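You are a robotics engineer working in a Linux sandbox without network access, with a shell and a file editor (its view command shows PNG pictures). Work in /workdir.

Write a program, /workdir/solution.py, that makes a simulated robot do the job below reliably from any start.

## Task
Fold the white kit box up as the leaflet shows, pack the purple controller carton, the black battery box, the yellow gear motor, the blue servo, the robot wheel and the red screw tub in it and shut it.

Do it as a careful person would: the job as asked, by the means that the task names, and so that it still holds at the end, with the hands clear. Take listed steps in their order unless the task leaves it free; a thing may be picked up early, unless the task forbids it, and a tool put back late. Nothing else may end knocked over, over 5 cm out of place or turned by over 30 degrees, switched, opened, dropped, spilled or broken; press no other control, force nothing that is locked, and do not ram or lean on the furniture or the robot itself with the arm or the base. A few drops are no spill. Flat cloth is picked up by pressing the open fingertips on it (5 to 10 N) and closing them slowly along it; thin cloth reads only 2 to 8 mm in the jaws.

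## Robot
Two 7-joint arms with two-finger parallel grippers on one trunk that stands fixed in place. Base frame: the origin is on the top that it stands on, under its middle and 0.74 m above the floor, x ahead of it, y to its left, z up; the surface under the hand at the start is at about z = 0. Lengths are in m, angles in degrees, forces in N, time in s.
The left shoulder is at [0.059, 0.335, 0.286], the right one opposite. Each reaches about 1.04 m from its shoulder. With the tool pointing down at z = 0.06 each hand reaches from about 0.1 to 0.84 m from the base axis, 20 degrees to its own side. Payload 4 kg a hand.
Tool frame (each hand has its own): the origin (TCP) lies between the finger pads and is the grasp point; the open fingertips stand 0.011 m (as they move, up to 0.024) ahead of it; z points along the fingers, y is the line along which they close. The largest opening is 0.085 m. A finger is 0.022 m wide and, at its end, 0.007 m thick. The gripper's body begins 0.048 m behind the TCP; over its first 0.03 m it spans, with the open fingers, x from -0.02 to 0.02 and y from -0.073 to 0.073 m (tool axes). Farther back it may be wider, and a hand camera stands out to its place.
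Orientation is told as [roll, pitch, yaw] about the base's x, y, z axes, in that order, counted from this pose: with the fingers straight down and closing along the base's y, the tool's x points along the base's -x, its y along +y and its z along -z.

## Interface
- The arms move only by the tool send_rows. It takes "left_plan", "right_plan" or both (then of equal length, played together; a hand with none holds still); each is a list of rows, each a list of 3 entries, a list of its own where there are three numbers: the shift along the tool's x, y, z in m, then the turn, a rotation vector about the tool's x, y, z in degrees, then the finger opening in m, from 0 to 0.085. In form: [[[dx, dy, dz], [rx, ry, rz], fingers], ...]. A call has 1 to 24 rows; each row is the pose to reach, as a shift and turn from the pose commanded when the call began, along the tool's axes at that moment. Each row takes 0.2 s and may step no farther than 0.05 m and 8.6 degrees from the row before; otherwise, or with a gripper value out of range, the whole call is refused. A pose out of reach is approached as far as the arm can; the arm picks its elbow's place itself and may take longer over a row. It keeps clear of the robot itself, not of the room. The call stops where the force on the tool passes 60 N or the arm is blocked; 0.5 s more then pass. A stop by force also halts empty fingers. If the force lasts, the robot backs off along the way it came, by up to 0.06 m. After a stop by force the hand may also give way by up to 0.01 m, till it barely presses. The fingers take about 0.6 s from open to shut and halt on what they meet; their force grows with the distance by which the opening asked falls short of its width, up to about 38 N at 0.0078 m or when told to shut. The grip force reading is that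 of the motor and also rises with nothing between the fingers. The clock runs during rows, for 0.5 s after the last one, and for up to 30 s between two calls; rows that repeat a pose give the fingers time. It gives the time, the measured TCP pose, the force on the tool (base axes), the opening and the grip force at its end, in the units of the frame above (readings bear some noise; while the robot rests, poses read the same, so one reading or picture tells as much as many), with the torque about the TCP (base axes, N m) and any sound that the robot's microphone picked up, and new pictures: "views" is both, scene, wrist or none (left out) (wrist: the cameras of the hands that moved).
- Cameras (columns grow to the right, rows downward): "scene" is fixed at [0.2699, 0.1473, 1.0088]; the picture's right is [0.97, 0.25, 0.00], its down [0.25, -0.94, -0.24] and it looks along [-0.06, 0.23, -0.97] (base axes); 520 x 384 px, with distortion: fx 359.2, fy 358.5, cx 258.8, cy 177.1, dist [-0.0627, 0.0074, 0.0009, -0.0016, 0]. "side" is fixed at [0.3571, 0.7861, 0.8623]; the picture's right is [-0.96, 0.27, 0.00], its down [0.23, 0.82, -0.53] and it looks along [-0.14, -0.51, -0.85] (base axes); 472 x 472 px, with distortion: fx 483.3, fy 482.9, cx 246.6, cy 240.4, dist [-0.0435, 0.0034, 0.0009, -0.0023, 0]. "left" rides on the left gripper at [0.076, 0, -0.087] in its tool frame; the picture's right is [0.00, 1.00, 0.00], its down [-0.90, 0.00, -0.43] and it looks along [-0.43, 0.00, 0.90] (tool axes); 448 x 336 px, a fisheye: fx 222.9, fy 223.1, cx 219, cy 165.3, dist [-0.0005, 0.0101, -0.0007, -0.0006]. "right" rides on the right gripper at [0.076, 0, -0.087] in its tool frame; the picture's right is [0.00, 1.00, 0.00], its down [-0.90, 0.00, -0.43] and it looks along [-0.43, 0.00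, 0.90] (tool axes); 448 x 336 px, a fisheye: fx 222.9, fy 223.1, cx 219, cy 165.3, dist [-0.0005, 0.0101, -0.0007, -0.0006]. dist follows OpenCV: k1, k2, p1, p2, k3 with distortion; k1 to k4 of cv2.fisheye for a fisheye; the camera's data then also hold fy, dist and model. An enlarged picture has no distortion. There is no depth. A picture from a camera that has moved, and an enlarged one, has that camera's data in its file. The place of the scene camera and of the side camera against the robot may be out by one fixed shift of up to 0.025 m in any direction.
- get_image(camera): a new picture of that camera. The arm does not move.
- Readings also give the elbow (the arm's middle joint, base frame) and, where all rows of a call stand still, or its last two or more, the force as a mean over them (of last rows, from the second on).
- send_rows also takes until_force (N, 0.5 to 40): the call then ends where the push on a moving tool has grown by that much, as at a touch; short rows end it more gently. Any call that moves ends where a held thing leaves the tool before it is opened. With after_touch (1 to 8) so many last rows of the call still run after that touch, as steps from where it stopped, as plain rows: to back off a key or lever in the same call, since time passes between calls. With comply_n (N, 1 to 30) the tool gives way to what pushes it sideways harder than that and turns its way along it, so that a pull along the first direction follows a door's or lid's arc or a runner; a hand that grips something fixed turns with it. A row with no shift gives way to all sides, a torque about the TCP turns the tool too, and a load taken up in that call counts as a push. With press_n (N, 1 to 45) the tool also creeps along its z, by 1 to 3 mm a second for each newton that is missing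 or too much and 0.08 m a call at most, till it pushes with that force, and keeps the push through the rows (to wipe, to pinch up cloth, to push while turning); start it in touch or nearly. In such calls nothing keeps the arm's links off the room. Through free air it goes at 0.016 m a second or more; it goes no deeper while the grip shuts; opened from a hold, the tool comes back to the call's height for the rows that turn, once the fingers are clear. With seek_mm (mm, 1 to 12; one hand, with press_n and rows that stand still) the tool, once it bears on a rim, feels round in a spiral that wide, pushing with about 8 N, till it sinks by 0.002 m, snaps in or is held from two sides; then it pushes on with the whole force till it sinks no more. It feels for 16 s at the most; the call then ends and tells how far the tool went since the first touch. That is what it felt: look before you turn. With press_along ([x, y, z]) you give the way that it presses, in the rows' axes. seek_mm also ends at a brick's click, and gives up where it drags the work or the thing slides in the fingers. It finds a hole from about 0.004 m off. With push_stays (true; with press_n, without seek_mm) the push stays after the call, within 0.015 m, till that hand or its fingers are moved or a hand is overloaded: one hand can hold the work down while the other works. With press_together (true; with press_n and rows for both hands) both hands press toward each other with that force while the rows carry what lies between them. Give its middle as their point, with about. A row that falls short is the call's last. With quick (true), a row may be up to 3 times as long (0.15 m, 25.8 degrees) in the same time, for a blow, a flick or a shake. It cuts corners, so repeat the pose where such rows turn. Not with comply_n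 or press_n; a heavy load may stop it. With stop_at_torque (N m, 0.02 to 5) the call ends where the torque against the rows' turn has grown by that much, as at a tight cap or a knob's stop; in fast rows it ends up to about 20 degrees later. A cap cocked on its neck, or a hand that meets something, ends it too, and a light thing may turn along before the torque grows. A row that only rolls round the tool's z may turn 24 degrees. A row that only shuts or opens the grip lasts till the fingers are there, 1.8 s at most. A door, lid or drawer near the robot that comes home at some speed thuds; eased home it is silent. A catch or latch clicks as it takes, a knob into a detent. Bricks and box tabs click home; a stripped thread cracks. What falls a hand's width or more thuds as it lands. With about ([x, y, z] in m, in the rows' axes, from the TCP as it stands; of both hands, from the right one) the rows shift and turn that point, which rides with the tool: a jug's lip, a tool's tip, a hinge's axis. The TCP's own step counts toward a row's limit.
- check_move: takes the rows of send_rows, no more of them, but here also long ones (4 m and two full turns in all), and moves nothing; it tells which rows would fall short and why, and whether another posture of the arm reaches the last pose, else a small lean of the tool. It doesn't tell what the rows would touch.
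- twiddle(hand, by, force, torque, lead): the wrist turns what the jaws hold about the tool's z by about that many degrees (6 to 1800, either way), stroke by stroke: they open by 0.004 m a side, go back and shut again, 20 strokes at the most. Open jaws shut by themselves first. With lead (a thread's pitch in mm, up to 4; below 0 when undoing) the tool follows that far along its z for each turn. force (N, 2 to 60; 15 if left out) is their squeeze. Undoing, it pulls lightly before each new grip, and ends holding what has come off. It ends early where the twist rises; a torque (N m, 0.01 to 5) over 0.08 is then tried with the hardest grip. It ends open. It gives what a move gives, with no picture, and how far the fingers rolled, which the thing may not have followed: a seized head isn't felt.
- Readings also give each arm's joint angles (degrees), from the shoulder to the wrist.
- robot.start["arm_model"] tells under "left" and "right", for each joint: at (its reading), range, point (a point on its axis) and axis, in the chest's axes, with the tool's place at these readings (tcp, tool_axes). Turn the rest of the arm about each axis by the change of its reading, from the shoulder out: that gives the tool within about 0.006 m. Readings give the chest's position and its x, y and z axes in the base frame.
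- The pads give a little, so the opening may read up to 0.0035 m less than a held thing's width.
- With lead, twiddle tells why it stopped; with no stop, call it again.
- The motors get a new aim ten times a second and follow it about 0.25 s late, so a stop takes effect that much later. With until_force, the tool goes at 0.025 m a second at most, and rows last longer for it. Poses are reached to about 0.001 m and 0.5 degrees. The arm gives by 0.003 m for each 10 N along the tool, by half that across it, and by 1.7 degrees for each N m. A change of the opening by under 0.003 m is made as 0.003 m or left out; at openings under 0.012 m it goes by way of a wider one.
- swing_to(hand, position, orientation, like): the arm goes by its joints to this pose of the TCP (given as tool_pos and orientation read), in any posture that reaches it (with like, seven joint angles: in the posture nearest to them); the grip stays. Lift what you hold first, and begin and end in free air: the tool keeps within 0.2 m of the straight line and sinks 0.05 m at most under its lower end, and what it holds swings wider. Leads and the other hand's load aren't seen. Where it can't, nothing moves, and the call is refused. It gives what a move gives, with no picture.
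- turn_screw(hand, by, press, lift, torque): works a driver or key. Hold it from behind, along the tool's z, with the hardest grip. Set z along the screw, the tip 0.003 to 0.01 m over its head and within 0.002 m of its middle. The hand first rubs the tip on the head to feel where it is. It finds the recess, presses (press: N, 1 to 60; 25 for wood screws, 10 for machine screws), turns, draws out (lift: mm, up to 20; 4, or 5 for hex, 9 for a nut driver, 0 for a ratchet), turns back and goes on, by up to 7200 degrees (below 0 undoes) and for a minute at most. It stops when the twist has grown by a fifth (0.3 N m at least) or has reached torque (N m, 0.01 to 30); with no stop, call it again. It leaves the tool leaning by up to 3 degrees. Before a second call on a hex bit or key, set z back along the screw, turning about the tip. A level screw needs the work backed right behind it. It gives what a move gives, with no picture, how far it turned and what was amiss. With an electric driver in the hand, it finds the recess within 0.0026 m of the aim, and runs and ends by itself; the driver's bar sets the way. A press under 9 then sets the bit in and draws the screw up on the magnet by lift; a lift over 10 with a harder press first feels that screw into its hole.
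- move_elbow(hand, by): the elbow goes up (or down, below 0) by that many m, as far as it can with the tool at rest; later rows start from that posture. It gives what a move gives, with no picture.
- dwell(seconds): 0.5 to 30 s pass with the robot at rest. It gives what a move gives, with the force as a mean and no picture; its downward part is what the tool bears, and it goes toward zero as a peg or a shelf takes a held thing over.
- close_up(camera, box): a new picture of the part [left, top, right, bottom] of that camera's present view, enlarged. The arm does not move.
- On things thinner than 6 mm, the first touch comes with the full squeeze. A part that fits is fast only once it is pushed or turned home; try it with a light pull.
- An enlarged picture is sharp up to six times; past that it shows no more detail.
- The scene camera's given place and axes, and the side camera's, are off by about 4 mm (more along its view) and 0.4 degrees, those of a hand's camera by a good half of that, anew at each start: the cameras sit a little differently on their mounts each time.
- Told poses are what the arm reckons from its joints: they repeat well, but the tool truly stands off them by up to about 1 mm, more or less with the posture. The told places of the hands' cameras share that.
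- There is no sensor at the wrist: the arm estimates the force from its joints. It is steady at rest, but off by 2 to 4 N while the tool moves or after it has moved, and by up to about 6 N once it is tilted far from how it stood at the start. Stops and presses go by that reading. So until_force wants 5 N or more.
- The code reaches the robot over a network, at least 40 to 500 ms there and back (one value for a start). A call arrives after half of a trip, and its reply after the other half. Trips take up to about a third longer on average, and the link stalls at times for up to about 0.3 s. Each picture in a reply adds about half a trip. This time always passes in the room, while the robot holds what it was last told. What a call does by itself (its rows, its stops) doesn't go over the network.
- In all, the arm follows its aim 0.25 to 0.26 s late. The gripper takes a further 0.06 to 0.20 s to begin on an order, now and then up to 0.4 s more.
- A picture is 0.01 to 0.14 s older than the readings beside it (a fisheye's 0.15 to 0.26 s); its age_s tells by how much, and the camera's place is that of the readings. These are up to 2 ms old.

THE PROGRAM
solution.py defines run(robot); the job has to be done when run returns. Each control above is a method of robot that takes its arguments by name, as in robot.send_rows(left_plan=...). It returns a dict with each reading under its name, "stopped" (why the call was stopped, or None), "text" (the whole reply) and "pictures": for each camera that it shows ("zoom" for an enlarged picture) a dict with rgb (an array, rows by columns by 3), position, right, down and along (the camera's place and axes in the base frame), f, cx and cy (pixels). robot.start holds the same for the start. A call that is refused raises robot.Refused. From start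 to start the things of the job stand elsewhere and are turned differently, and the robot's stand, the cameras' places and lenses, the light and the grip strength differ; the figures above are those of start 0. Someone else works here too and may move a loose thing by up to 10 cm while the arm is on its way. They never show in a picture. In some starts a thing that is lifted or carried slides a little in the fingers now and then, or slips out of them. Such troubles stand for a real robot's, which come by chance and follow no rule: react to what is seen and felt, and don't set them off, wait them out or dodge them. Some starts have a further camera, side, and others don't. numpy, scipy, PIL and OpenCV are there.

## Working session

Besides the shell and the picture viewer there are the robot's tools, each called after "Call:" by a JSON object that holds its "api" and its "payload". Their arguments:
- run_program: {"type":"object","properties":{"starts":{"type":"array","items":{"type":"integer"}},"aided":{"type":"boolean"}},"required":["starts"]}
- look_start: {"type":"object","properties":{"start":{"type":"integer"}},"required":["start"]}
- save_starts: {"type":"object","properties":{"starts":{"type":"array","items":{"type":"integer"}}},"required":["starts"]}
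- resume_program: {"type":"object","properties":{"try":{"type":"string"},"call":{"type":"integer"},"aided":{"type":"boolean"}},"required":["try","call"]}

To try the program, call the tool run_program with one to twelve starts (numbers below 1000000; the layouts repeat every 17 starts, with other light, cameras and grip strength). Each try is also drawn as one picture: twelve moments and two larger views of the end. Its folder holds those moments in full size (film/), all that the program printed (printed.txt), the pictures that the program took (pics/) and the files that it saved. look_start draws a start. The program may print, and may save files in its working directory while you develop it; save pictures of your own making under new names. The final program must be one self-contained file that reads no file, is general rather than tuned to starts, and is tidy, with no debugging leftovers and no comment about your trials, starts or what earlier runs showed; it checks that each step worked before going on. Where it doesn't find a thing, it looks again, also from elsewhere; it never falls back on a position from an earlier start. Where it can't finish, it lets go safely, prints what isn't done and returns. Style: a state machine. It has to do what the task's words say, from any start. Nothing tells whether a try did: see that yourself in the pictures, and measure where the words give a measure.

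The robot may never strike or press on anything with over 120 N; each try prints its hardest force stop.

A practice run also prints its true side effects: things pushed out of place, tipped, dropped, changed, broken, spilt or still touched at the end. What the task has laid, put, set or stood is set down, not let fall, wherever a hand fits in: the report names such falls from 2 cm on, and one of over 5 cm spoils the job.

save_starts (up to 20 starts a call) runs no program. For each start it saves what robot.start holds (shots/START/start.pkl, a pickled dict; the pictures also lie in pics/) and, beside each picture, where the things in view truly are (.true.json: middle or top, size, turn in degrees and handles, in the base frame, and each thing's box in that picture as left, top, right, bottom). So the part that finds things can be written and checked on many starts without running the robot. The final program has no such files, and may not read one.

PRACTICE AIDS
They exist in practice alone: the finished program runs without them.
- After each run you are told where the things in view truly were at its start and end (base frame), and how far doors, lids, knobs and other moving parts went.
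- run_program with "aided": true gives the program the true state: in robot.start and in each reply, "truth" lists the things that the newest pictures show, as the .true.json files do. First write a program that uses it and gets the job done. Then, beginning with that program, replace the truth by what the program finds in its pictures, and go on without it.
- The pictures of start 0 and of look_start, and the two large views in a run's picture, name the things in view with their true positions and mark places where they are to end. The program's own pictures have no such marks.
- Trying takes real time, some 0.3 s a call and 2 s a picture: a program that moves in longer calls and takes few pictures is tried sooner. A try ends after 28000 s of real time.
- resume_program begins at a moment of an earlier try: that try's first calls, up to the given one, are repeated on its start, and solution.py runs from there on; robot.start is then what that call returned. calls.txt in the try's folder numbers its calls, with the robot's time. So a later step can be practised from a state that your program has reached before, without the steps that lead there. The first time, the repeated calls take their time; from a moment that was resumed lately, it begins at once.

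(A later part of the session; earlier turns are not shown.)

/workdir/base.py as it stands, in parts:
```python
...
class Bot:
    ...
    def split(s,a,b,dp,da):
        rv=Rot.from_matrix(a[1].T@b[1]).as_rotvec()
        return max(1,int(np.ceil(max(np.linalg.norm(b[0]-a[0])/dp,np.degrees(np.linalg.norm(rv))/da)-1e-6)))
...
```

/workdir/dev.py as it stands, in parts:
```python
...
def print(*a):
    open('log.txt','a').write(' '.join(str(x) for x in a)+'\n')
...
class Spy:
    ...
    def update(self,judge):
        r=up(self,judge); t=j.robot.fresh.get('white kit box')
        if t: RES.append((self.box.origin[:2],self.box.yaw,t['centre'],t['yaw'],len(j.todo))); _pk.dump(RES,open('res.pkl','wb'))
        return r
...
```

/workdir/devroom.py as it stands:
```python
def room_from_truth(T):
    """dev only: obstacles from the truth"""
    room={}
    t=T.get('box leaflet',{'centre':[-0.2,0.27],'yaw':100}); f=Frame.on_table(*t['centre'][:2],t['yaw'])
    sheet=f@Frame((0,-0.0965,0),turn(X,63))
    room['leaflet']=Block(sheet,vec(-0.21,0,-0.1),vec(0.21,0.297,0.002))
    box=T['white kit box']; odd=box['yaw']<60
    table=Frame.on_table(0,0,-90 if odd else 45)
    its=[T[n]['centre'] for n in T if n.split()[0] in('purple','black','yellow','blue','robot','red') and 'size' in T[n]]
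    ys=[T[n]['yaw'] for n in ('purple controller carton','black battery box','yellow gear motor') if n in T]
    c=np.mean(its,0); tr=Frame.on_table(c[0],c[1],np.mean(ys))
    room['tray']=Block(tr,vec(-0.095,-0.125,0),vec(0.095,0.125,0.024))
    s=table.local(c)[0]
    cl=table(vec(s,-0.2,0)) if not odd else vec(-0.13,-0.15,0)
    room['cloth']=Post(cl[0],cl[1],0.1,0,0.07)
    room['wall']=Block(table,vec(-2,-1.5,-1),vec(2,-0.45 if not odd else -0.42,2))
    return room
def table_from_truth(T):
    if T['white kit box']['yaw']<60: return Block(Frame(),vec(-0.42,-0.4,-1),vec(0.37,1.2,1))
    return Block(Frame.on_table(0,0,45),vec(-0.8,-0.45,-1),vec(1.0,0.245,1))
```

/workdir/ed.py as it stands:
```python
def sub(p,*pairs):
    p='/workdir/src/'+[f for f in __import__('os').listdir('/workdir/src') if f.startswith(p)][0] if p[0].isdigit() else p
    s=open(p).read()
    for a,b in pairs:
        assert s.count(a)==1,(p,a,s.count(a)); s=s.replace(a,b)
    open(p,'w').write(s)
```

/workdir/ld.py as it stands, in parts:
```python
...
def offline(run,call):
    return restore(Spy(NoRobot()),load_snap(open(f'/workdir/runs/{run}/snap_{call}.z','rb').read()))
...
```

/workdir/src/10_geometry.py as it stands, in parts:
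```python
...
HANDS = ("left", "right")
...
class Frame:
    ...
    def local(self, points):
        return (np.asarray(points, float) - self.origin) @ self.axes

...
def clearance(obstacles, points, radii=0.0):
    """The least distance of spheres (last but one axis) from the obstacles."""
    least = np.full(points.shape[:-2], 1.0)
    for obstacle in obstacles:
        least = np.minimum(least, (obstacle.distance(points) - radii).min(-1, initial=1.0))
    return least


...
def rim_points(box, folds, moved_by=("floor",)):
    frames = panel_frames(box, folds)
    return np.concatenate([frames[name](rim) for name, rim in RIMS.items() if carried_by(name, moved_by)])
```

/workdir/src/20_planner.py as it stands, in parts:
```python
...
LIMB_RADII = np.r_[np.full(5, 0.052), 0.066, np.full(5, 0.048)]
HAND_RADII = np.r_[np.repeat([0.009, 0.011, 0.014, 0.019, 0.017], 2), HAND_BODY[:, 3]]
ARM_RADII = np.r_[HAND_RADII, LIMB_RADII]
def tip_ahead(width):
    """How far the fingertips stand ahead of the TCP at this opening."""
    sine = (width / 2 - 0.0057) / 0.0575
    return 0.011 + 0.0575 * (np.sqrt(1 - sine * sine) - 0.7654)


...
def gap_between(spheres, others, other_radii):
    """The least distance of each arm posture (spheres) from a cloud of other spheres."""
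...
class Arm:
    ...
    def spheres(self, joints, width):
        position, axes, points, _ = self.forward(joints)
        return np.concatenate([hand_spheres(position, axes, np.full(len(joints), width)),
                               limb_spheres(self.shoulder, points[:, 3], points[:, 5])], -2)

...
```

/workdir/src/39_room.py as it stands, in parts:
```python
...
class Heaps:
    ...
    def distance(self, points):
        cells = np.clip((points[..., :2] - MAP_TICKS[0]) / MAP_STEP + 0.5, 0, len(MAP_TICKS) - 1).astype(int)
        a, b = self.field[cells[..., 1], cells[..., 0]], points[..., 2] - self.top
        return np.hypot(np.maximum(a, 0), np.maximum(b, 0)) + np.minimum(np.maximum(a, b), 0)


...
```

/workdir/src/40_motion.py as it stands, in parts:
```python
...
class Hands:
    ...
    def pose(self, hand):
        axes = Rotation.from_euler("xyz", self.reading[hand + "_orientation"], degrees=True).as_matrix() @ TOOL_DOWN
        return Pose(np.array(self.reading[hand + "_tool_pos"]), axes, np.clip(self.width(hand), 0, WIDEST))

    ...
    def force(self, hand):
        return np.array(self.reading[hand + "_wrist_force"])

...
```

```bash
cd /workdir && ./F.sh 055 | cut -c1-330
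```

```text
# runs/055_start34 
  NO SIDE
 survey:@0 slide:@27 ls@41 slide:@69 rs@81 lfe@96 rfe@112 slide:@128 lbe@137 
  left back ear: a pose is out of reach
 recover:@145 lbe@149 slide:@165 rbe@177 slide:@193 fw@206 iw@222 
  stopped send_rows stopped in row 18 (right hand): the force on the tool passed its limit at 60 N (the readings are from after the stop); the commanded pose is now the measured one
  inner wall: stopped in row 18 (right hand): the force on the tool passed its limit at 60 N (the readings are from after the stop); the commanded pose is now the measured one
 recover:@232 
  !!-> FAILED fw=47/? wt=54/? iw=37/? pinch None moved 3,1  votes [-5463     0 -2972 -9978]
 slide:@239 iw@248 seat:@259 
  stopped send_rows stopped in row 5 (left hand): the held thing left the tool; the commanded pose is now the measured one
  ?lerisc seen box 176,284,70 d1.0 err -0.8,-3.7,0.2 wt=57/26 lfe=100/88 rfe=100/88
  !!-> FAILED fw=45/? wt=57/? iw=60/? pinch 0.054 moved 17,-4 lfe:97>88 rfe:97>88 votes [-14111  -4536      0  -6924]
 slide:@270 iw@279 seat:@290 
  stopped send_rows stopped in row 5 (right hand): the force on the tool passed its limit at 60 N (the readings are from after the stop); the commanded pose is now the measured one
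  inner wall: stopped in row 5 (right hand): the force on the tool passed its limit at 60 N (the readings are from after the stop); the commanded pose is now the measured one
 recover:@295 
  !!-> FAILED fw=44/? wt=48/? iw=32/? pinch 0.054 moved 12,7 rfe:88>99 votes [-5537     0 -3242 -8699]
 slide:@301 iw@311 seat:@322 
  ?lerisc seen box 275,252,109 d1.0 err -8.7,15.0,-3.6 TILT 15 wt=27/17 iw=9/100 lfe=100/88 rs=82/90
  !!-> FAILED fw=49/? wt=27/? iw=9/? pinch 0.0536 moved 11,1  votes [    0 -3094 -2476 -5634]
 slide:@332 iw@336 seat:@348 
  stopped send_rows stopped in row 3 (left hand): the held thing left the tool; the commanded pose is now the measured one
  ?lerisc seen box 278,239,118 d1.3 err 1.1,-10.5,0.4 TILT 14 fw=46/36 wt=48/88 iw=60/-6 ls=91/75 lfe=100/80 rfe=97/80
  !!-> FAILED fw=46/? wt=48/? iw=60/? pinch 0.0391 moved 27,8 ls:88>75 lfe:88>79 rs:89>72 rfe:99>80 votes [-10426  -4203      0  -5076]
 give_up:@359 
  Not done: inner wall, left wing, right wing, tuck flap, back wall, purple controller carton, black battery box, yellow gear motor, blue servo, robot wheel, red screw tub, lid
  END t=924
# runs/055_start39 survey:@0 slide:@33 ls@54 slide:@70 rs@80 slide:@98 lbe@110 rfe@135 slide:@153 slide:@164 lfe@176 slide:@196 rbe@207 fw@224 slide:@245 slide:@255 iw@264 seat:@283 
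  sound click, click
  !!-> FAILED fw=92/? wt=85/? iw=95/? pinch 0.0064 moved 0,0  votes [-17929 -12712  -6876      0]
 slide:@294 slide:@306 iw@315 seat:@327 
  !!-> FAILED fw=91/? wt=87/? iw=98/? pinch 0.0064 moved 0,0  votes [-13573 -10541  -5622      0]
 slide:@338 slide:@349 iw@357 seat:@369 lw@379 slide:@398 rw@408 tf@425 slide:@445 bw@457 seek:@475 +pcc@480 +bbb@497 +ygm@516 +bs@534 +rw@552 +rst@570 count:@590 slide:@595 l@605 
  The box is folded, packed and shut.
  END t=1391
# runs/055_start42 
  NO SIDE
 survey:@0 ls@25 slide:@41 rs@52 rfe@67 slide:@83 lbe@94 lfe@111 slide:@131 rbe@141 slide:@158 slide:@169 fw@178 slide:@196 iw@206 seat:@217 
  stopped send_rows stopped in row 4 (right hand): the held thing left the tool; the commanded pose is now the measured one
  !!-> FAILED fw=49/? wt=52/? iw=60/? pinch 0.0352 moved 6,-6 rfe:99>89 votes [-12867  -3804      0  -6447]
 iw@228 seat:@239 
  lerisc lost box 218,213,23 d5.3 err -32.3,1.8,-0.3 TILT 29 fw=90/66 wt=85/4 iw=95/111 rfe=101/90
  lesc lost box 218,213,23 d5.4 err -40.3,1.0,-5.3 TILT 53 fw=90/59 wt=85/4 iw=95/106 rfe=101/91
  risc lost box 218,213,23 d5.4 err -48.4,2.4,-11.3 TILT 60 fw=90/66 wt=85/5 iw=95/106 rfe=101/91
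  lesc lost box 218,213,23 d5.4 err -52.9,99.3,76.7 TILT 80 fw=90/54 wt=85/3 rfe=101/91
  inner wall: the box is not to be made out
 recover:@260 
  lerisc lost box 218,213,23 d7.5 err -52.9,99.3,76.7 TILT 80 fw=90/54 wt=85/3 rfe=101/91
  lesc lost box 218,213,23 d7.5 err -52.0,98.9,76.7 TILT 80 fw=90/54 wt=85/3 rfe=101/91
  risc lost box 218,213,23 d7.6 err -52.0,98.9,76.7 TILT 80 fw=90/54 wt=85/3 rfe=101/91
  lesc lost box 218,213,23 d7.6 err -100.0,46.8,-58.3 TILT 110 fw=90/-22 wt=85/-4 rfe=101/91
  inner wall: the box is not to be made out
 recover:@275 
  lerisc lost box 218,213,23 d9.2 err -100.0,46.8,-58.3 TILT 110 fw=90/-22 wt=85/-4 rfe=101/91
  lesc lost box 218,213,23 d9.2 err -100.0,46.8,-57.3 TILT 110 fw=90/-23 wt=85/-4 rfe=101/91
  risc lost box 218,213,23 d9.2 err -100.0,46.8,-57.3 TILT 110 fw=90/-23 wt=85/-4 rfe=101/91
  lesc lost box 218,213,23 d9.2 err -61.3,87.7,48.7 TILT 84 fw=90/18 wt=85/4 iw=95/114 rfe=101/91
  inner wall: the box is not to be made out
 recover:@290 
  lerisc lost box 218,213,23 d10.6 err -61.3,87.7,48.7 TILT 84 fw=90/18 wt=85/4 iw=95/114 rfe=101/91
  lesc lost box 218,213,23 d10.6 err -60.4,87.3,47.7 TILT 83 fw=90/18 wt=85/4 iw=95/114 rfe=101/91
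  lesc lost box 218,213,23 d10.7 err -100.5,48.1,-58.3 TILT 110 fw=90/-24 wt=85/-3 rfe=101/91
  inner wall: the box is not to be made out
 recover:@305 
  lerisc lost box 218,213,23 d11.9 err -100.5,48.1,-58.3 TILT 110 fw=90/-24 wt=85/-3 rfe=101/91
  lesc lost box 218,213,23 d11.9 err -100.1,49.0,-57.3 TILT 110 fw=90/-24 wt=85/-3 rfe=101/91
  risc lost box 218,213,23 d11.9 err -100.1,49.0,-57.3 TILT 110 fw=90/-24 wt=85/-3 rfe=101/91
  lesc lost box 218,213,23 d11.9 err -61.0,90.8,48.7 TILT 84 fw=90/16 wt=85/4 iw=95/114 bw=0/-6 rfe=101/91
  inner wall: the box is not to be made out
 recover:@320 
  lerisc lost box 218,213,23 d13.0 err -61.0,90.8,48.7 TILT 84 fw=90/16 wt=85/4 iw=95/114 bw=0/-6 rfe=101/91
  lesc lost box 218,213,23 d13.0 err -60.5,89.5,49.7 TILT 83 fw=90/15 wt=85/4 iw=95/114 bw=0/-6 rfe=101/91
  lesc lost box 218,213,23 d13.0 err -101.4,48.5,-58.3 TILT 110 fw=90/-25 wt=85/-3 rfe=101/91
  inner wall: the box is not to be made out
 recover:@335 
  lerisc lost box 218,213,23 d14.0 err -101.4,48.5,-58.3 TILT 110 fw=90/-25 wt=85/-3 rfe=101/91
  lesc lost box 218,213,23 d14.0 err -101.4,48.5,-58.3 TILT 110 fw=90/-25 wt=85/-3 rfe=101/91
  risc lost box 218,213,23 d14.1 err -101.4,48.5,-58.3 TILT 110 fw=90/-25 wt=85/-3 rfe=101/91
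  lesc lost box 218,213,23 d14.1 err -60.1,90.4,49.7 TILT 84 fw=90/15 wt=85/4 iw=95/115 bw=0/-6 rfe=101/91
  inner wall: the box is not to be made out
 recover:@349 
  lerisc lost box 218,213,23 d15.0 err -60.1,90.4,49.7 TILT 84 fw=90/15 wt=85/4 iw=95/115 bw=0/-6 rfe=101/91
  lesc lost box 218,213,23 d15.0 err -61.0,90.8,50.7 TILT 84 fw=90/14 wt=85/4 iw=95/115 bw=0/-6 rfe=101/91
  lesc lost box 218,213,23 d15.0 err -100.5,48.1,-57.3 TILT 110 fw=90/-26 wt=85/-3 rfe=101/91
  inner wall: the box is not to be made out
 recover:@364 
  lerisc lost box 218,213,23 d15.9 err -101.4,48.5,-57.3 TILT 110 fw=90/-26 wt=85/-3 rfe=101/91
  lesc lost box 218,213,23 d15.9 err -101.4,48.5,-57.3 TILT 110 fw=90/-26 wt=85/-3 rfe=101/91
  risc lost box 218,213,23 d15.9 err -101.4,48.5,-57.3 TILT 110 fw=90/-26 wt=85/-3 rfe=101/91
  lesc lost box 218,213,23 d15.9 err -60.2,92.7,50.7 TILT 84 fw=90/14 wt=85/4 iw=95/114 bw=0/-7 rfe=101/91
  inner wall: the box is not to be made out
 recover:@378 
  lerisc lost box 218,213,23 d16.8 err -60.6,91.8,50.7 TILT 84 fw=90/14 wt=85/4 iw=95/114 bw=0/-7 rfe=101/91
  lesc lost box 218,213,23 d16.8 err -59.7,91.4,50.7 TILT 84 fw=90/14 wt=85/4 iw=95/115 bw=0/-7 rfe=101/91
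  lesc lost box 218,213,23 d16.8 err -101.8,47.6,-57.3 TILT 110 fw=90/-25 wt=85/-3 rfe=101/91
  inner wall: the box is not to be made out
 recover:@393 
  lerisc lost box 218,213,23 d17.6 err -101.8,47.6,-57.3 TILT 110 fw=90/-25 wt=85/-3 rfe=101/91
  lesc lost box 218,213,23 d17.6 err -101.8,47.6,-57.3 TILT 110 fw=90/-25 wt=85/-3 rfe=101/91
  risc lost box 218,213,23 d17.6 err -101.8,47.6,-57.3 TILT 110 fw=90/-25 wt=85/-3 rfe=101/91
  lesc lost box 218,213,23 d17.6 err -60.2,92.7,50.7 TILT 84 fw=90/14 wt=85/4 iw=95/114 bw=0/-6 rfe=101/91
  inner wall: the box is not to be made out
 recover:@407 
  lerisc lost box 218,213,23 d18.4 err -60.2,92.7,50.7 TILT 84 fw=90/14 wt=85/4 iw=95/114 bw=0/-6 rfe=101/91
  lesc lost box 218,213,23 d18.4 err -60.2,92.7,50.7 TILT 84 fw=90/14 wt=85/4 iw=95/114 bw=0/-6 rfe=101/91
  lesc lost box 218,213,23 d18.4 err -101.4,48.5,-57.3 TILT 110 fw=90/-26 wt=85/-4 rfe=101/91
  inner wall: the box is not to be made out
 recover:@422 
  lerisc lost box 218,213,23 d19.1 err -101.4,48.5,-57.3 TILT 110 fw=90/-26 wt=85/-4 rfe=101/91
  lesc lost box 218,213,23 d19.1 err -101.4,48.5,-57.3 TILT 110 fw=90/-26 wt=85/-4 rfe=101/91
  risc lost box 218,213,23 d19.1 err -101.4,48.5,-57.3 TILT 110 fw=90/-26 wt=85/-4 rfe=101/91
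  lesc lost box 218,213,23 d19.1 err -61.1,93.1,50.7 TILT 84 fw=90/13 wt=85/4 iw=95/115 bw=0/-7 rfe=101/91
  inner wall: the box is not to be made out
 recover:@436 
  lerisc lost box 218,213,23 d19.8 err -61.1,93.1,50.7 TILT 84 fw=90/13 wt=85/4 iw=95/115 bw=0/-7 rfe=101/91
  lesc lost box 218,213,23 d19.8 err -61.1,93.1,50.7 TILT 84 fw=90/13 wt=85/4 iw=95/115 bw=0/-7 rfe=101/91
  lesc lost box 218,213,23 d19.9 err -101.4,48.5,-57.3 TILT 110 fw=90/-26 wt=85/-4 rfe=101/91
  inner wall: the box is not to be made out
 recover:@451 give_up:@451 
  Not done: inner wall, left wing, right wing, tuck flap, back wall, purple controller carton, black battery box, yellow gear motor, blue servo, robot wheel, red screw tub, lid
  END t=797
# runs/055_start43 survey:@0 slide:@32 ls@48 slide:@69 rs@81 rfe@102 lfe@120 
  !!-> FAILED lfe=5/? pinch 0.0019 moved 1,1  votes [-2079 -1599     0  -506  -682  -684  -601]
 lfe@137 slide:@154 slide:@165 lbe@174 slide:@193 rbe@204 slide:@224 fw@235 slide:@253 slide:@262 iw@271 seat:@284 
  !!-> FAILED fw=52/? wt=54/? iw=57/? pinch 0.0065 moved 2,1 ls:77>88 rfe:99>88 votes [ -6867      0  -4286 -10267]
 slide:@295 slide:@306 iw@314 seat:@326 
  sound click, click
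  !!-> FAILED fw=91/? wt=85/? iw=95/? pinch 0.0065 moved 1,1  votes [-14219 -11073  -5807      0]
 slide:@337 slide:@348 iw@357 seat:@370 rw@380 tf@399 slide:@414 lw@423 slide:@440 bw@449 
  stopped send_rows stopped in row 24 (right hand): the arm was blocked (upper arm on something outside); the commanded pose is now the measured one
  back wall: stopped in row 24 (right hand): the arm was blocked (upper arm on something outside); the commanded pose is now the measured one
 recover:@466 
  ?leriscsi seen box 235,73,65 d3.3 err 0.4,-47.0,-0.3 TILT 4 ld=-1/8 tf=63/54
  riscsi lost box 235,73,65 d3.4 err -118.0,-52.2,-84.3 TILT 19 bw=52/19 ld=-1/37 tf=63/8
  ?lescsi seen box 244,197,133 d3.2 err -9.3,-3.0,-16.3 TILT 19 bw=50/19 ld=-1/37 tf=63/8
  riscsi lost box 244,197,133 d3.2 err 254.8,-74.0,91.7 TILT 59 bw=50/39 ld=-1/72
 seek:@487 slide:@492 
  ?risc seen box 411,408,135 d2.0 err 5.6,40.6,1.6 TILT 22 ld=-1/43 tf=63/40
 slide:@496 
  move None
 slide:@496 
  move None
 slide:@496 
  move None
 slide:@496 
  move None
 slide:@496 
  move None
 slide:@496 
  move None
 slide:@496 
  move None
 give_up:@496 
  Not done: purple controller carton, black battery box, yellow gear motor, blue servo, robot wheel, red screw tub, lid
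  END t=1253
# runs/055_start45 survey:@0 ls@32 slide:@55 rs@65 rfe@81 lfe@98 slide:@115 lbe@124 slide:@141 rbe@152 slide:@171 fw@181 
  !!-> FAILED fw=2/? wt=-2/? iw=-2/? pinch 0.0 moved 0,0  votes [    0 -1671 -3102 -6401 -5593]
 fw@199 
  !!-> FAILED fw=2/? wt=-2/? iw=-2/? pinch 0.0 moved 0,0  votes [    0 -1617 -3033 -6436 -5601]
 fw@216 
  !!-> FAILED fw=1/? wt=-1/? iw=-1/? pinch 0.0 moved 1,0  votes [    0 -1680 -3226 -6500 -5683]
 fw@233 
  !!-> FAILED fw=1/? wt=-2/? iw=-1/? pinch 0.0 moved 0,0  votes [    0 -1666 -3198 -6526 -5767]
 fw@250 
  !!-> FAILED fw=1/? wt=-1/? iw=-1/? pinch 0.0 moved 0,0  votes [    0 -1717 -3239 -6535 -5739]
 give_up:@266 
  Not done: front wall, inner wall, left wing, right wing, tuck flap, back wall, purple controller carton, black battery box, yellow gear motor, blue servo, robot wheel, red screw tub, lid
  END t=617
# runs/055_start46 
  NO SIDE
 survey:@0 slide:@25 ls@39 slide:@55 rs@64 slide:@87 lbe@98 rbe@117 slide:@133 rfe@142 slide:@158 lfe@169 fw@188 slide:@203 iw@220 seat:@233 
  sound click, click
  !!-> FAILED fw=91/? wt=85/? iw=95/? pinch 0.0063 moved 1,0  votes [-17052 -12502  -8542      0]
 slide:@243 iw@253 seat:@264 
  !!-> FAILED fw=91/? wt=85/? iw=95/? pinch 0.0063 moved 2,0  votes [-11717 -10512  -7481      0]
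 iw@274 seat:@285 rw@294 tf@310 slide:@324 lw@336 
  ri lost box -146,29,88 d1.5 err -19.1,-14.5,3.9 TILT 29
 lw@348 
  ?ri seen box -199,131,108 d2.9 err 90.0,12.7,22.2 TILT 27
 lw@359 lw@371 lw@382 give_up:@393 
  Not done: left wing, back wall, purple controller carton, black battery box, yellow gear motor, blue servo, robot wheel, red screw tub, lid
  END t=808
# runs/055_start47 survey:@0 slide:@33 ls@53 slide:@70 rs@80 rfe@101 lfe@119 lbe@137 slide:@157 rbe@167 slide:@186 
  move None
 slide:@186 
  move None
 slide:@186 
  move None
 slide:@186 
  move None
 slide:@186 
  move None
 slide:@186 
  move None
 slide:@186 
  move None
 slide:@186 
  move None
 give_up:@186 
  Not done: front wall, inner wall, left wing, right wing, tuck flap, back wall, purple controller carton, black battery box, yellow gear motor, blue servo, robot wheel, red screw tub, lid
  END t=377
# runs/055_start50 
  NO SIDE
 survey:@0 slide:@27 ls@47 slide:@65 rs@77 rfe@92 lfe@109 lbe@127 slide:@143 rbe@155 slide:@174 fw@185 slide:@205 iw@214 seat:@227 
  !!-> FAILED fw=91/? wt=85/? iw=95/? pinch 0.0151 moved 4,0  votes [-20597 -11005  -7226      0]
 iw@237 seat:@249 
  sound click, click
  !!-> FAILED fw=92/? wt=85/? iw=95/? pinch 0.0065 moved 1,0  votes [-16869  -9664  -6500      0]
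 iw@259 seat:@271 lw@280 slide:@299 rw@317 tf@336 slide:@350 bw@359 seek:@376 +ygm@382 +bbb@400 +rw@418 +rst@435 seek:@444 +pcc@448 
  stopped send_rows stopped in row 4 (left hand): the force on the tool changed by as much as was asked; the commanded pose now lies on the row's line, as far along as the tool got
 +rst@466 slide:@483 +bs@492 
  stopped swing_to stopped (left hand): the held thing left the tool; the commanded pose is now the measured one
  blue servo: stopped (left hand): the held thing left the tool; the commanded pose is now the measured one
 recover:@501 seek:@505 +bs@509 count:@526 slide:@530 l@539 
  The box is folded, packed and shut.
  END t=1247
```

```bash
cd /workdir && cat > mv.py <<'E'
import pickle,sys
def moves(run):
    out=[]
    with open('runs/%s/moves.pkl'%run,'rb') as f:
        while True:
            try: out.append(pickle.load(f))
            except EOFError: return out
E
python3 -c "
from mv import *
M=moves('055_start39')
ks=set()
for n,k,kw,r in M:
    for q in r:
        if q not in ks: ks.add(q); print(n,repr(q),str(r[q])[:150])
"; grep -A14 "FOLD inner" runs/055_start34/log.txt | cut -c1-220 | head -50
```

```text
5 'stopped' None
5 'time' 17.6
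5 'left_tool_pos' [0.2746, 0.2599, 0.247]
5 'left_orientation' [-40.2, 5.8, -5.4]
5 'left_wrist_force' [0.5, -0.5, -1.7]
5 'left_ft_torque' [0.12, 0.27, 0.01]
5 'left_width' 0.0853
5 'left_gripper_force' 0.1
5 'left_joint angles' [-25.9, 8.4, 0.7, 126.0, -31.6, 76.1, -133.9]
5 'left_elbow' [0.1132, 0.362, 0.702]
5 'right_tool_pos' [0.3716, 0.0585, 0.2865]
5 'right_orientation' [0.0, 0.0, -0.1]
5 'right_wrist_force' [-0.1, 0.2, -0.2]
5 'right_ft_torque' [-0.03, -0.01, 0.0]
5 'right_width' 0.0853
5 'right_gripper_force' 0.0
5 'right_joint angles' [51.7, 26.9, 0.9, 75.0, -0.4, 78.1, 129.2]
5 'right_elbow' [0.1819, -0.1839, 0.661]
5 'chest position' [-0.0001, 0.0001, 0.2858]
5 'chest axes' [[1.0, 0.0, 0.0], [0.0, 1.0, 0.0], [0.0, 0.0, 1.0]]
6 "left joints allow a turn about the tool's z of" [360.0, -40.0]
11 "right joints allow a turn about the tool's z of" [340.0, -60.0]
64 'left_mean force' [1.64, 2.02, 18.4]
64 'right_mean force' [2.85, -8.25, 23.13]
285 'heard' click, click
FOLD inner wall t=581 call=222 m8 l z[-0.4  0. ] x[0.9 0. ] @[  60 -120] | r z[0.  0.2] x[-0. -1.] @[-40  35]
     lerisc seen box 181,267,68 d0.6 err -0.5,0.4,0.6 rfe=92/100
     le seen box 181,267,68 d1.0 err -0.5,0.5,0.6 
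   stopped send_rows stopped in row 18 (right hand): the force on the tool passed its limit at 60 N (the readings are from after the stop); the commanded pose is now the measured one
inner wall: stopped in row 18 (right hand): the force on the tool passed its limit at 60 N (the readings are from after the stop); the commanded pose is now the measured one
RECOVER inner wall t=609 call=232 
CHECK inner wall t=618 call=235 
     lerisc seen box 182,269,69 d0.8 err -0.2,-2.5,0.1 wt=54/33 iw=37/58
   -> FAILED fw=47/? wt=54/? iw=37/? pinch None moved 3,1  votes [-5463     0 -2972 -9978]
SLIDE inner wall t=622 call=239 
     move ('right', {'wall': 'left side'}, 3, array([0.182, 0.27 ]), 74)
     risc seen box 182,269,69 d0.7 err -0.2,-2.5,0.2 wt=53/33 iw=37/58
     risc seen box 182,268,73 d1.0 err -2.2,-1.9,-0.3 wt=53/33 iw=37/58
FOLD inner wall t=643 call=248 m7 l z[-0.6  0.2] x[0.8 0.1] @[ 30 -36] | r z[0.3 0.2] x[-1.  0.] @[-15  45]
     lerisc seen box 182,269,73 d0.7 err -1.3,-1.6,-0.2 wt=52/33 iw=38/58
     le seen box 182,269,73 d1.0 err -1.1,-1.5,-0.2 wt=53/33 iw=38/58
SEAT inner wall t=672 call=259 
   stopped send_rows stopped in row 5 (left hand): the held thing left the tool; the commanded pose is now the measured one
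CHECK inner wall t=688 call=266 
     lerisc seen box 176,284,70 d1.0 err -0.8,-3.7,0.2 wt=57/26 lfe=100/88 rfe=100/88
   -> FAILED fw=45/? wt=57/? iw=60/? pinch 0.054 moved 17,-4 lfe:97>88 rfe:97>88 votes [-14111  -4536      0  -6924]
SLIDE inner wall t=692 call=270 
     move ('right', {'wall': 'left side'}, 12, array([0.282, 0.25 ]), 110)
     risc seen box 175,284,70 d0.8 err -1.0,-3.1,0.2 wt=56/26 lfe=100/88 rfe=100/88
     risc seen box 280,247,109 d0.9 err -1.5,-1.2,-0.1 lfe=100/88 rfe=100/88
   cpu slide 12
FOLD inner wall t=723 call=279 m5 l z[0.  0.2] x[1. 0.] @[ 60 -36] | r z[ 0.3 -0.2] x[-0.1 -1. ] @[-40  35]
     lerisc seen box 279,247,110 d0.7 err -0.5,-0.7,0.1 wt=57/26 rfe=100/88
     le seen box 279,248,110 d1.0 err 0.3,-0.4,0.1 wt=55/26 lfe=100/88 rfe=100/88
SEAT inner wall t=754 call=290 
   stopped send_rows stopped in row 5 (right hand): the force on the tool passed its limit at 60 N (the readings are from after the stop); the commanded pose is now the measured one
inner wall: stopped in row 5 (right hand): the force on the tool passed its limit at 60 N (the readings are from after the stop); the commanded pose is now the measured one
RECOVER inner wall t=766 call=295 
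CHECK inner wall t=770 call=297 
     lerisc seen box 269,255,116 d0.8 err 0.1,-0.5,-0.2 wt=48/19 iw=32/58 lfe=100/94
   -> FAILED fw=44/? wt=48/? iw=32/? pinch 0.054 moved 12,7 rfe:88>99 votes [-5537     0 -3242 -8699]
SLIDE inner wall t=775 call=301 
     move ('right', {'wall': 'left side'}, 3, array([0.287, 0.255]), 112)
     risc seen box 269,255,116 d0.7 err 0.2,-0.6,-0.2 wt=52/19 iw=29/58 lfe=100/94
     risc seen box 286,254,111 d0.8 err -1.2,-0.5,-0.1 wt=55/19 iw=27/58 lfe=100/94
   cpu slide 11
FOLD inner wall t=805 call=311 m6 l z[-0.2  0.2] x[1.  0.1] @[ 30 -36] | r z[0.3 0. ] x[-0. -1.] @[-40  35]
     lerisc seen box 286,254,112 d0.6 err -0.8,-0.6,0.0 wt=54/19 iw=27/58 lfe=100/94
     le seen box 286,254,112 d1.0 err -0.2,-0.4,0.0 wt=53/19 iw=28/58 lfe=100/94
SEAT inner wall t=832 call=322 
CHECK inner wall t=847 call=328 
     lerisc seen box 275,252,109 d1.0 err -8.7,15.0,-3.6 TILT 15 wt=27/17 iw=9/100 lfe=100/88 rs=82/90
   -> FAILED fw=49/? wt=27/? iw=9/? pinch 0.0536 moved 11,1  votes [    0 -3094 -2476 -5634]
SLIDE inner wall t=852 call=332 
     move ('right', {'wall': 'left side'}, 2, array([0.293, 0.253]), 109)
```

```bash
cd /workdir && for s in 34 39 42 43 45 46 47 50; do echo "## $s"; grep -E "^FOLD (front|inner)|^   -> .*fw=" runs/055_start$s/log.txt | cut -c1-170 | head -8; done; cat ld.py pic.py
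```

```text
## 34
FOLD front wall t=541 call=206 m3 l z[-0.6  0. ] x[0. 1.] @[  22 -207] | r z[ 0.3 -0. ] x[-0. -1.] @[-30   0]
   -> OK fw=40/38 wt=29/37 iw=11/7 rfe=92/100 pinch 0.0 moved 0,0  votes [ -5327  -4670  -3346 -10465      0]
FOLD inner wall t=581 call=222 m8 l z[-0.4  0. ] x[0.9 0. ] @[  60 -120] | r z[0.  0.2] x[-0. -1.] @[-40  35]
   -> FAILED fw=47/? wt=54/? iw=37/? pinch None moved 3,1  votes [-5463     0 -2972 -9978]
FOLD inner wall t=643 call=248 m7 l z[-0.6  0.2] x[0.8 0.1] @[ 30 -36] | r z[0.3 0.2] x[-1.  0.] @[-15  45]
   -> FAILED fw=45/? wt=57/? iw=60/? pinch 0.054 moved 17,-4 lfe:97>88 rfe:97>88 votes [-14111  -4536      0  -6924]
FOLD inner wall t=723 call=279 m5 l z[0.  0.2] x[1. 0.] @[ 60 -36] | r z[ 0.3 -0.2] x[-0.1 -1. ] @[-40  35]
   -> FAILED fw=44/? wt=48/? iw=32/? pinch 0.054 moved 12,7 rfe:88>99 votes [-5537     0 -3242 -8699]
## 39
FOLD front wall t=517 call=224 m14 l z[0.6 0. ] x[ 0. -1.] @[ -22 -207] | r z[-0.  -0.3] x[0. 1.] @[30  0]
   -> OK fw=35/39 wt=43/10 iw=7/35 rbe=88/99 pinch 0.0 moved 0,0  votes [-17082 -16636 -13718  -3619      0]
FOLD inner wall t=616 call=264 m-1 r z[-0.2  0. ] x[1. 0.] @[  30 -120] | l z[0.3 0. ] x[-0. -1.] @[-15  45]
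   -> FAILED fw=92/? wt=85/? iw=95/? pinch 0.0064 moved 0,0  votes [-17929 -12712  -6876      0]
FOLD inner wall t=741 call=315 m1 r z[0.  0.2] x[1. 0.] @[ 60 -36] | l z[0.3 0. ] x[-0. -1.] @[-15  45]
   -> FAILED fw=91/? wt=87/? iw=98/? pinch 0.0064 moved 0,0  votes [-13573 -10541  -5622      0]
FOLD inner wall t=836 call=357 m1 r z[0.  0.2] x[1. 0.] @[ 60 -36] | l z[0.3 0. ] x[-0. -1.] @[-15  45]
   -> OK fw=91/90 wt=90/88 iw=90/91 pinch 0.0064 moved 1,0  votes [-13685 -10780  -5626      0]
## 42
FOLD front wall t=385 call=178 m0 r z[0. 0.] x[0. 1.] @[   0 -207] | l z[-0.5 -0.5] x[0.5 0.5] @[30  0]
   -> OK fw=38/39 wt=31/8 iw=14/38 rbe=88/95 pinch 0.0 moved 1,0  votes [-4647 -3155 -2267 -3948     0]
FOLD inner wall t=456 call=206 m6 r z[0.2 0. ] x[-1.  0.] @[ -30 -120] | l z[-0.4  0.2] x[ 0.9 -0. ] @[15 45]
   -> FAILED fw=49/? wt=52/? iw=60/? pinch 0.0352 moved 6,-6 rfe:99>89 votes [-12867  -3804      0  -6447]
FOLD inner wall t=545 call=228 m10 l z[-0.2  0.2] x[1.  0.1] @[ 60 -36] | r z[0.3 0.2] x[-1.  0.] @[-15  45]
## 43
FOLD front wall t=596 call=235 m3 r z[0. 0.] x[0. 1.] @[   0 -207] | l z[ 0.5 -0.5] x[-0.5  0.5] @[-30   0]
   -> OK fw=33/42 wt=38/13 iw=15/28 rfe=73/100 pinch 0.0 moved 0,0  votes [-5131 -3702 -2642 -3588     0]
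FOLD inner wall t=689 call=271 m-2 r z[-0.2  0. ] x[1. 0.] @[  30 -120] | l z[0.3 0. ] x[-0. -1.] @[-15  45]
   -> FAILED fw=52/? wt=54/? iw=57/? pinch 0.0065 moved 2,1 ls:77>88 rfe:99>88 votes [ -6867      0  -4286 -10267]
FOLD inner wall t=803 call=314 m1 r z[0.  0.2] x[1. 0.] @[ 60 -36] | l z[0.3 0. ] x[-0. -1.] @[-15  45]
   -> FAILED fw=91/? wt=85/? iw=95/? pinch 0.0065 moved 1,1  votes [-14219 -11073  -5807      0]
FOLD inner wall t=910 call=357 m0 r z[0.  0.2] x[1. 0.] @[ 60 -36] | l z[ 0.3 -0.2] x[-1.  0.] @[-15  45]
   -> OK fw=91/90 wt=90/92 iw=90/87 pinch 0.0065 moved 3,-1  votes [-14234  -8513  -5766      0]
## 45
FOLD front wall t=439 call=181 m12 r z[-0.2  0. ] x[0. 1.] @[  22 -207] | l z[-0.5 -0.5] x[-0.7  0.7] @[-30  50]
   -> FAILED fw=2/? wt=-2/? iw=-2/? pinch 0.0 moved 0,0  votes [    0 -1671 -3102 -6401 -5593]
FOLD front wall t=481 call=199 m16 r z[-0.2  0. ] x[0. 1.] @[  22 -207] | l z[-0.5 -0.5] x[-0.7  0.7] @[-30  50]
   -> FAILED fw=2/? wt=-2/? iw=-2/? pinch 0.0 moved 0,0  votes [    0 -1617 -3033 -6436 -5601]
FOLD front wall t=515 call=216 m16 r z[-0.2  0. ] x[0. 1.] @[  22 -207] | l z[-0.5 -0.5] x[-0.7  0.7] @[-30  50]
   -> FAILED fw=1/? wt=-1/? iw=-1/? pinch 0.0 moved 1,0  votes [    0 -1680 -3226 -6500 -5683]
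FOLD front wall t=548 call=233 m15 r z[-0.2  0. ] x[0. 1.] @[   0 -207] | l z[-0.5 -0.5] x[-0.7  0.7] @[-30  50]
   -> FAILED fw=1/? wt=-2/? iw=-1/? pinch 0.0 moved 0,0  votes [    0 -1666 -3198 -6526 -5767]
## 46
FOLD front wall t=421 call=188 m9 r z[-0.2  0. ] x[ 0. -1.] @[  22 -207] | l z[ 0.3 -0. ] x[-0. -1.] @[-30  50]
   -> OK fw=34/39 wt=41/34 iw=10/8 pinch 0.0 moved 0,0  votes [-12818 -13203 -11482  -3787      0]
FOLD inner wall t=499 call=220 m8 l z[0. 0.] x[1. 0.] @[ -60 -120] | r z[-0.3  0. ] x[0. 1.] @[40 35]
   -> FAILED fw=91/? wt=85/? iw=95/? pinch 0.0063 moved 1,0  votes [-17052 -12502  -8542      0]
FOLD inner wall t=581 call=253 m10 l z[0.  0.2] x[1. 0.] @[-60 -36] | r z[-0.3  0. ] x[0. 1.] @[40 35]
   -> FAILED fw=91/? wt=85/? iw=95/? pinch 0.0063 moved 2,0  votes [-11717 -10512  -7481      0]
FOLD inner wall t=621 call=274 m8 l z[0.2 0.2] x[ 1.  -0.1] @[-30 -36] | r z[-0.3  0. ] x[ 1. -0.] @[40 35]
   -> OK fw=91/90 wt=90/97 iw=90/84 pinch 0.0063 moved 2,-1  votes [-11405 -10768  -7831      0]
## 47
## 50
FOLD front wall t=443 call=185 m11 r z[-0.2  0. ] x[0. 1.] @[   0 -207] | l z[ 0.5 -0.5] x[0.7 0.7] @[30 50]
   -> OK fw=38/41 wt=36/24 iw=9/16 lfe=89/95 rbe=87/94 pinch 0.0 moved 0,0  votes [-4471 -3158 -2253 -3294     0]
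FOLD inner wall t=522 call=214 m6 r z[-0.2  0. ] x[1. 0.] @[  30 -120] | l z[0.3 0. ] x[0. 1.] @[-15  45]
   -> FAILED fw=91/? wt=85/? iw=95/? pinch 0.0151 moved 4,0  votes [-20597 -11005  -7226      0]
FOLD inner wall t=576 call=237 m10 r z[0.  0.2] x[1. 0.] @[ 60 -36] | l z[0.3 0. ] x[0. 1.] @[-15  45]
   -> FAILED fw=92/? wt=85/? iw=95/? pinch 0.0065 moved 1,0  votes [-16869  -9664  -6500      0]
FOLD inner wall t=620 call=259 m11 r z[0.  0.2] x[1. 0.] @[ 60 -36] | l z[0.3 0. ] x[0. 1.] @[-15  45]
   -> OK fw=91/90 wt=90/91 iw=90/88 pinch 0.0065 moved 0,0  votes [-17205  -9904  -6698      0]
import glob,sys,time
for f in sorted(glob.glob('/workdir/src/[12345]*.py'))+['/workdir/devroom.py']: exec(compile(open(f).read(),f,'exec'))
_print=print; exec(open('/workdir/dev.py').read()); print=log=_print
import lib,pickle
class NoRobot:
    start={}; Refused=KeyError
def offline(run,call):
    return restore(Spy(NoRobot()),load_snap(open(f'/workdir/runs/{run}/snap_{call}.z','rb').read()))
def plot(j,boxes=(),title='',arms=True,things=None,table=None):
    g=MAP_GRID+Z*0.003; im=np.full(g.shape,255,np.uint8); im[(table or j.eyes.table).distance(g)<0]=(170,210,170)
    for n,o in list((things or j.planner.things).items())+[('s',s) for s in STAND]: im[o.distance(g)<0]={'heaps':(0,0,255),'tray':(90,90,90),'s':(0,0,0)}.get(n,(200,150,100))
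    px=lambda p:np.int32((np.asarray(p)[...,:2]-MAP_TICKS[0])/MAP_STEP+.5)
    for k,(b,f) in enumerate(boxes or [(j.box,j.folds)]):
        fr=panel_frames(b,f)
        for n,p in PANELS.items(): cv2.polylines(im,[px(fr[n](p.outline))],True,[(120,0,120),(0,120,200),(0,140,0),(200,0,0)][k%4],1)
    if arms:
        for h in HANDS:
            s=j.hands.spheres(h)[0]; pts=px(np.array([j.planner.arms[h].shoulder,s[len(HAND_RADII)+5],s[16],s[0]])); cv2.polylines(im,[pts],False,(0,0,160),2)
    im=im[::-1][70:430,90:450].copy(); cv2.putText(im,title,(3,14),0,0.5,(0,0,0),1); return im
# pic.py out-cols run:call[:cam] ... : picture taken at a get_image call (or the next one after it)
import sys,glob,re,cv2,lib,os
def pics_of(run):
    calls=[l.split() for l in open(f'runs/{run}/calls.txt')]; ids=[int(c[0]) for c in calls if c[3]=='get_image']
    fs=sorted(f for f in glob.glob(f'runs/{run}/pics/*.png') if not os.path.basename(f).startswith('000'))
    return list(zip(ids,fs))
if __name__=='__main__':
    ims=[]
    for a in sys.argv[2:]:
        run,call,*cam=a.split(':'); run=os.path.basename(glob.glob(f'runs/{int(run.split("_")[0]):03d}_start{run.split("_")[1]}')[0])
        c,f=[(c,f) for c,f in pics_of(run) if c>=int(call) and (cam[0] in f if cam else 'left' in f or 'right' in f)][0]
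        im=cv2.imread(f); sc=float(os.environ.get('SC',1)); im=cv2.resize(im,None,fx=sc,fy=sc,interpolation=cv2.INTER_AREA)
        ims.append(cv2.putText(im,'%s:%d'%(run[9:],c),(4,16),0,0.55,(0,255,255),1))
    cv2.imwrite('v/a.png',lib.grid(ims,int(sys.argv[1])))
```

```bash
cd /workdir && python3 - <<'E'
from ed import sub
sub('40',('reply.get("sound", "")','reply.get("heard", "")'))
E
cat > m1.py <<'E'
# m1.py run c0 c1 : tips (box frame) and forces after each move
import sys
from ld import *
from mv import moves
run,c0,c1=sys.argv[1],int(sys.argv[2]),int(sys.argv[3])
snaps=sorted(int(f.split('_')[-1][:-2]) for f in glob.glob(f'runs/{run}/snap_*.z'))
j=offline(run,max(s for s in snaps if s<=c0)); b=j.box
print('box',b.origin,b.yaw,'table dist of corners',j.eyes.table.distance(rim_points(b,j.folds)*(1,1,0)).max())
for n,k,kw,r in moves(run):
    if c0<=n<=c1:
        j.hands.reading.update(r); s=''
        for h in HANDS:
            q=j.hands.pose(h); tip=b.local(q.position+tip_ahead(q.width)*q.axes[:,2])
            s+=' %s%s w%.1f F%s'%(h[0],(tip*1000).round().astype(int),q.width*1000,(j.hands.force(h)@b.axes).round().astype(int))
        gap=gap_between(j.hands.spheres('left'),j.hands.spheres('right'),ARM_RADII)[0]
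        room=[round(1000*clearance(j.planner.room,j.hands.spheres(h)[:,len(HAND_RADII):],LIMB_RADII)[0]) for h in HANDS]
        print(n,k[:4],[x[0] for x in kw if 'plan' in x] or kw['hand'][0],len(kw.get('left_plan',kw.get('right_plan',[]))),s,'gap%d'%(gap*1000),room,(r.get('stopped') or '')[:40],r.get('heard',''))
E
python3 m1.py 055_start45 186 196; python3 m1.py 055_start34 224 233; python3 pic.py 2 55_45:186:right 55_45:196:scene
```

```text
box [0.1651 0.1804 0.    ] -11.16026326653839 table dist of corners -0.0008681762773845025
189 send ['l'] 6  l[-30  51   5] w0.0 F[ 1  0 20] r[  22 -207  101] w0.0 F[2 1 2] gap194 [219, 139]  
191 send ['r'] 24  l[-31  51   5] w0.0 F[ 0  1 20] r[  22 -206   40] w0.0 F[0 1 1] gap169 [219, 145]  
192 send ['r'] 24  l[-31  51   5] w0.0 F[ 0  1 19] r[  22 -125   53] w0.0 F[1 1 0] gap98 [219, 153]  
193 send ['r'] 22  l[-31  51   5] w0.0 F[ 0  1 19] r[ 22 -65 126] w0.0 F[1 0 0] gap100 [219, 153]  
194 send ['l'] 6  l[-3 78 99] w0.0 F[ 0 -1  0] r[ 22 -65 125] w0.0 F[1 0 1] gap55 [302, 153]  
box [0.1812 0.2679 0.    ] 68.50939291651581 table dist of corners 0.1139691583095947
224 swin r 0  l[  61 -156  135] w0.0 F[1 0 2] r[-40  23 104] w0.0 F[0 0 1] gap63 [361, 108]  
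225 send ['l', 'r'] 1  l[  60 -157  135] w14.1 F[1 0 1] r[-40  22 104] w0.0 F[0 1 1] gap63 [361, 108]  
229 send ['r'] 8  l[  60 -157  135] w14.1 F[1 0 1] r[-40  34   4] w0.0 F[-2  2 27] gap73 [361, 95]  
231 send ['l'] 24  l[ 60 -94  82] w72.6 F[1 0 4] r[-40  36   4] w0.0 F[-1  4 26] gap56 [354, 95]  
232 send ['l'] 24  l[ 57 -55  40] w50.2 F[ 3 -1 12] r[-39  34   4] w0.0 F[0 1 4] gap36 [320, 94] stopped in row 18 (right hand): the forc 
233 send ['l'] 1  l[ 59 -55  45] w66.5 F[ 2 -1  0] r[-39  35   4] w0.0 F[1 3 2] gap36 [322, 94]  
```

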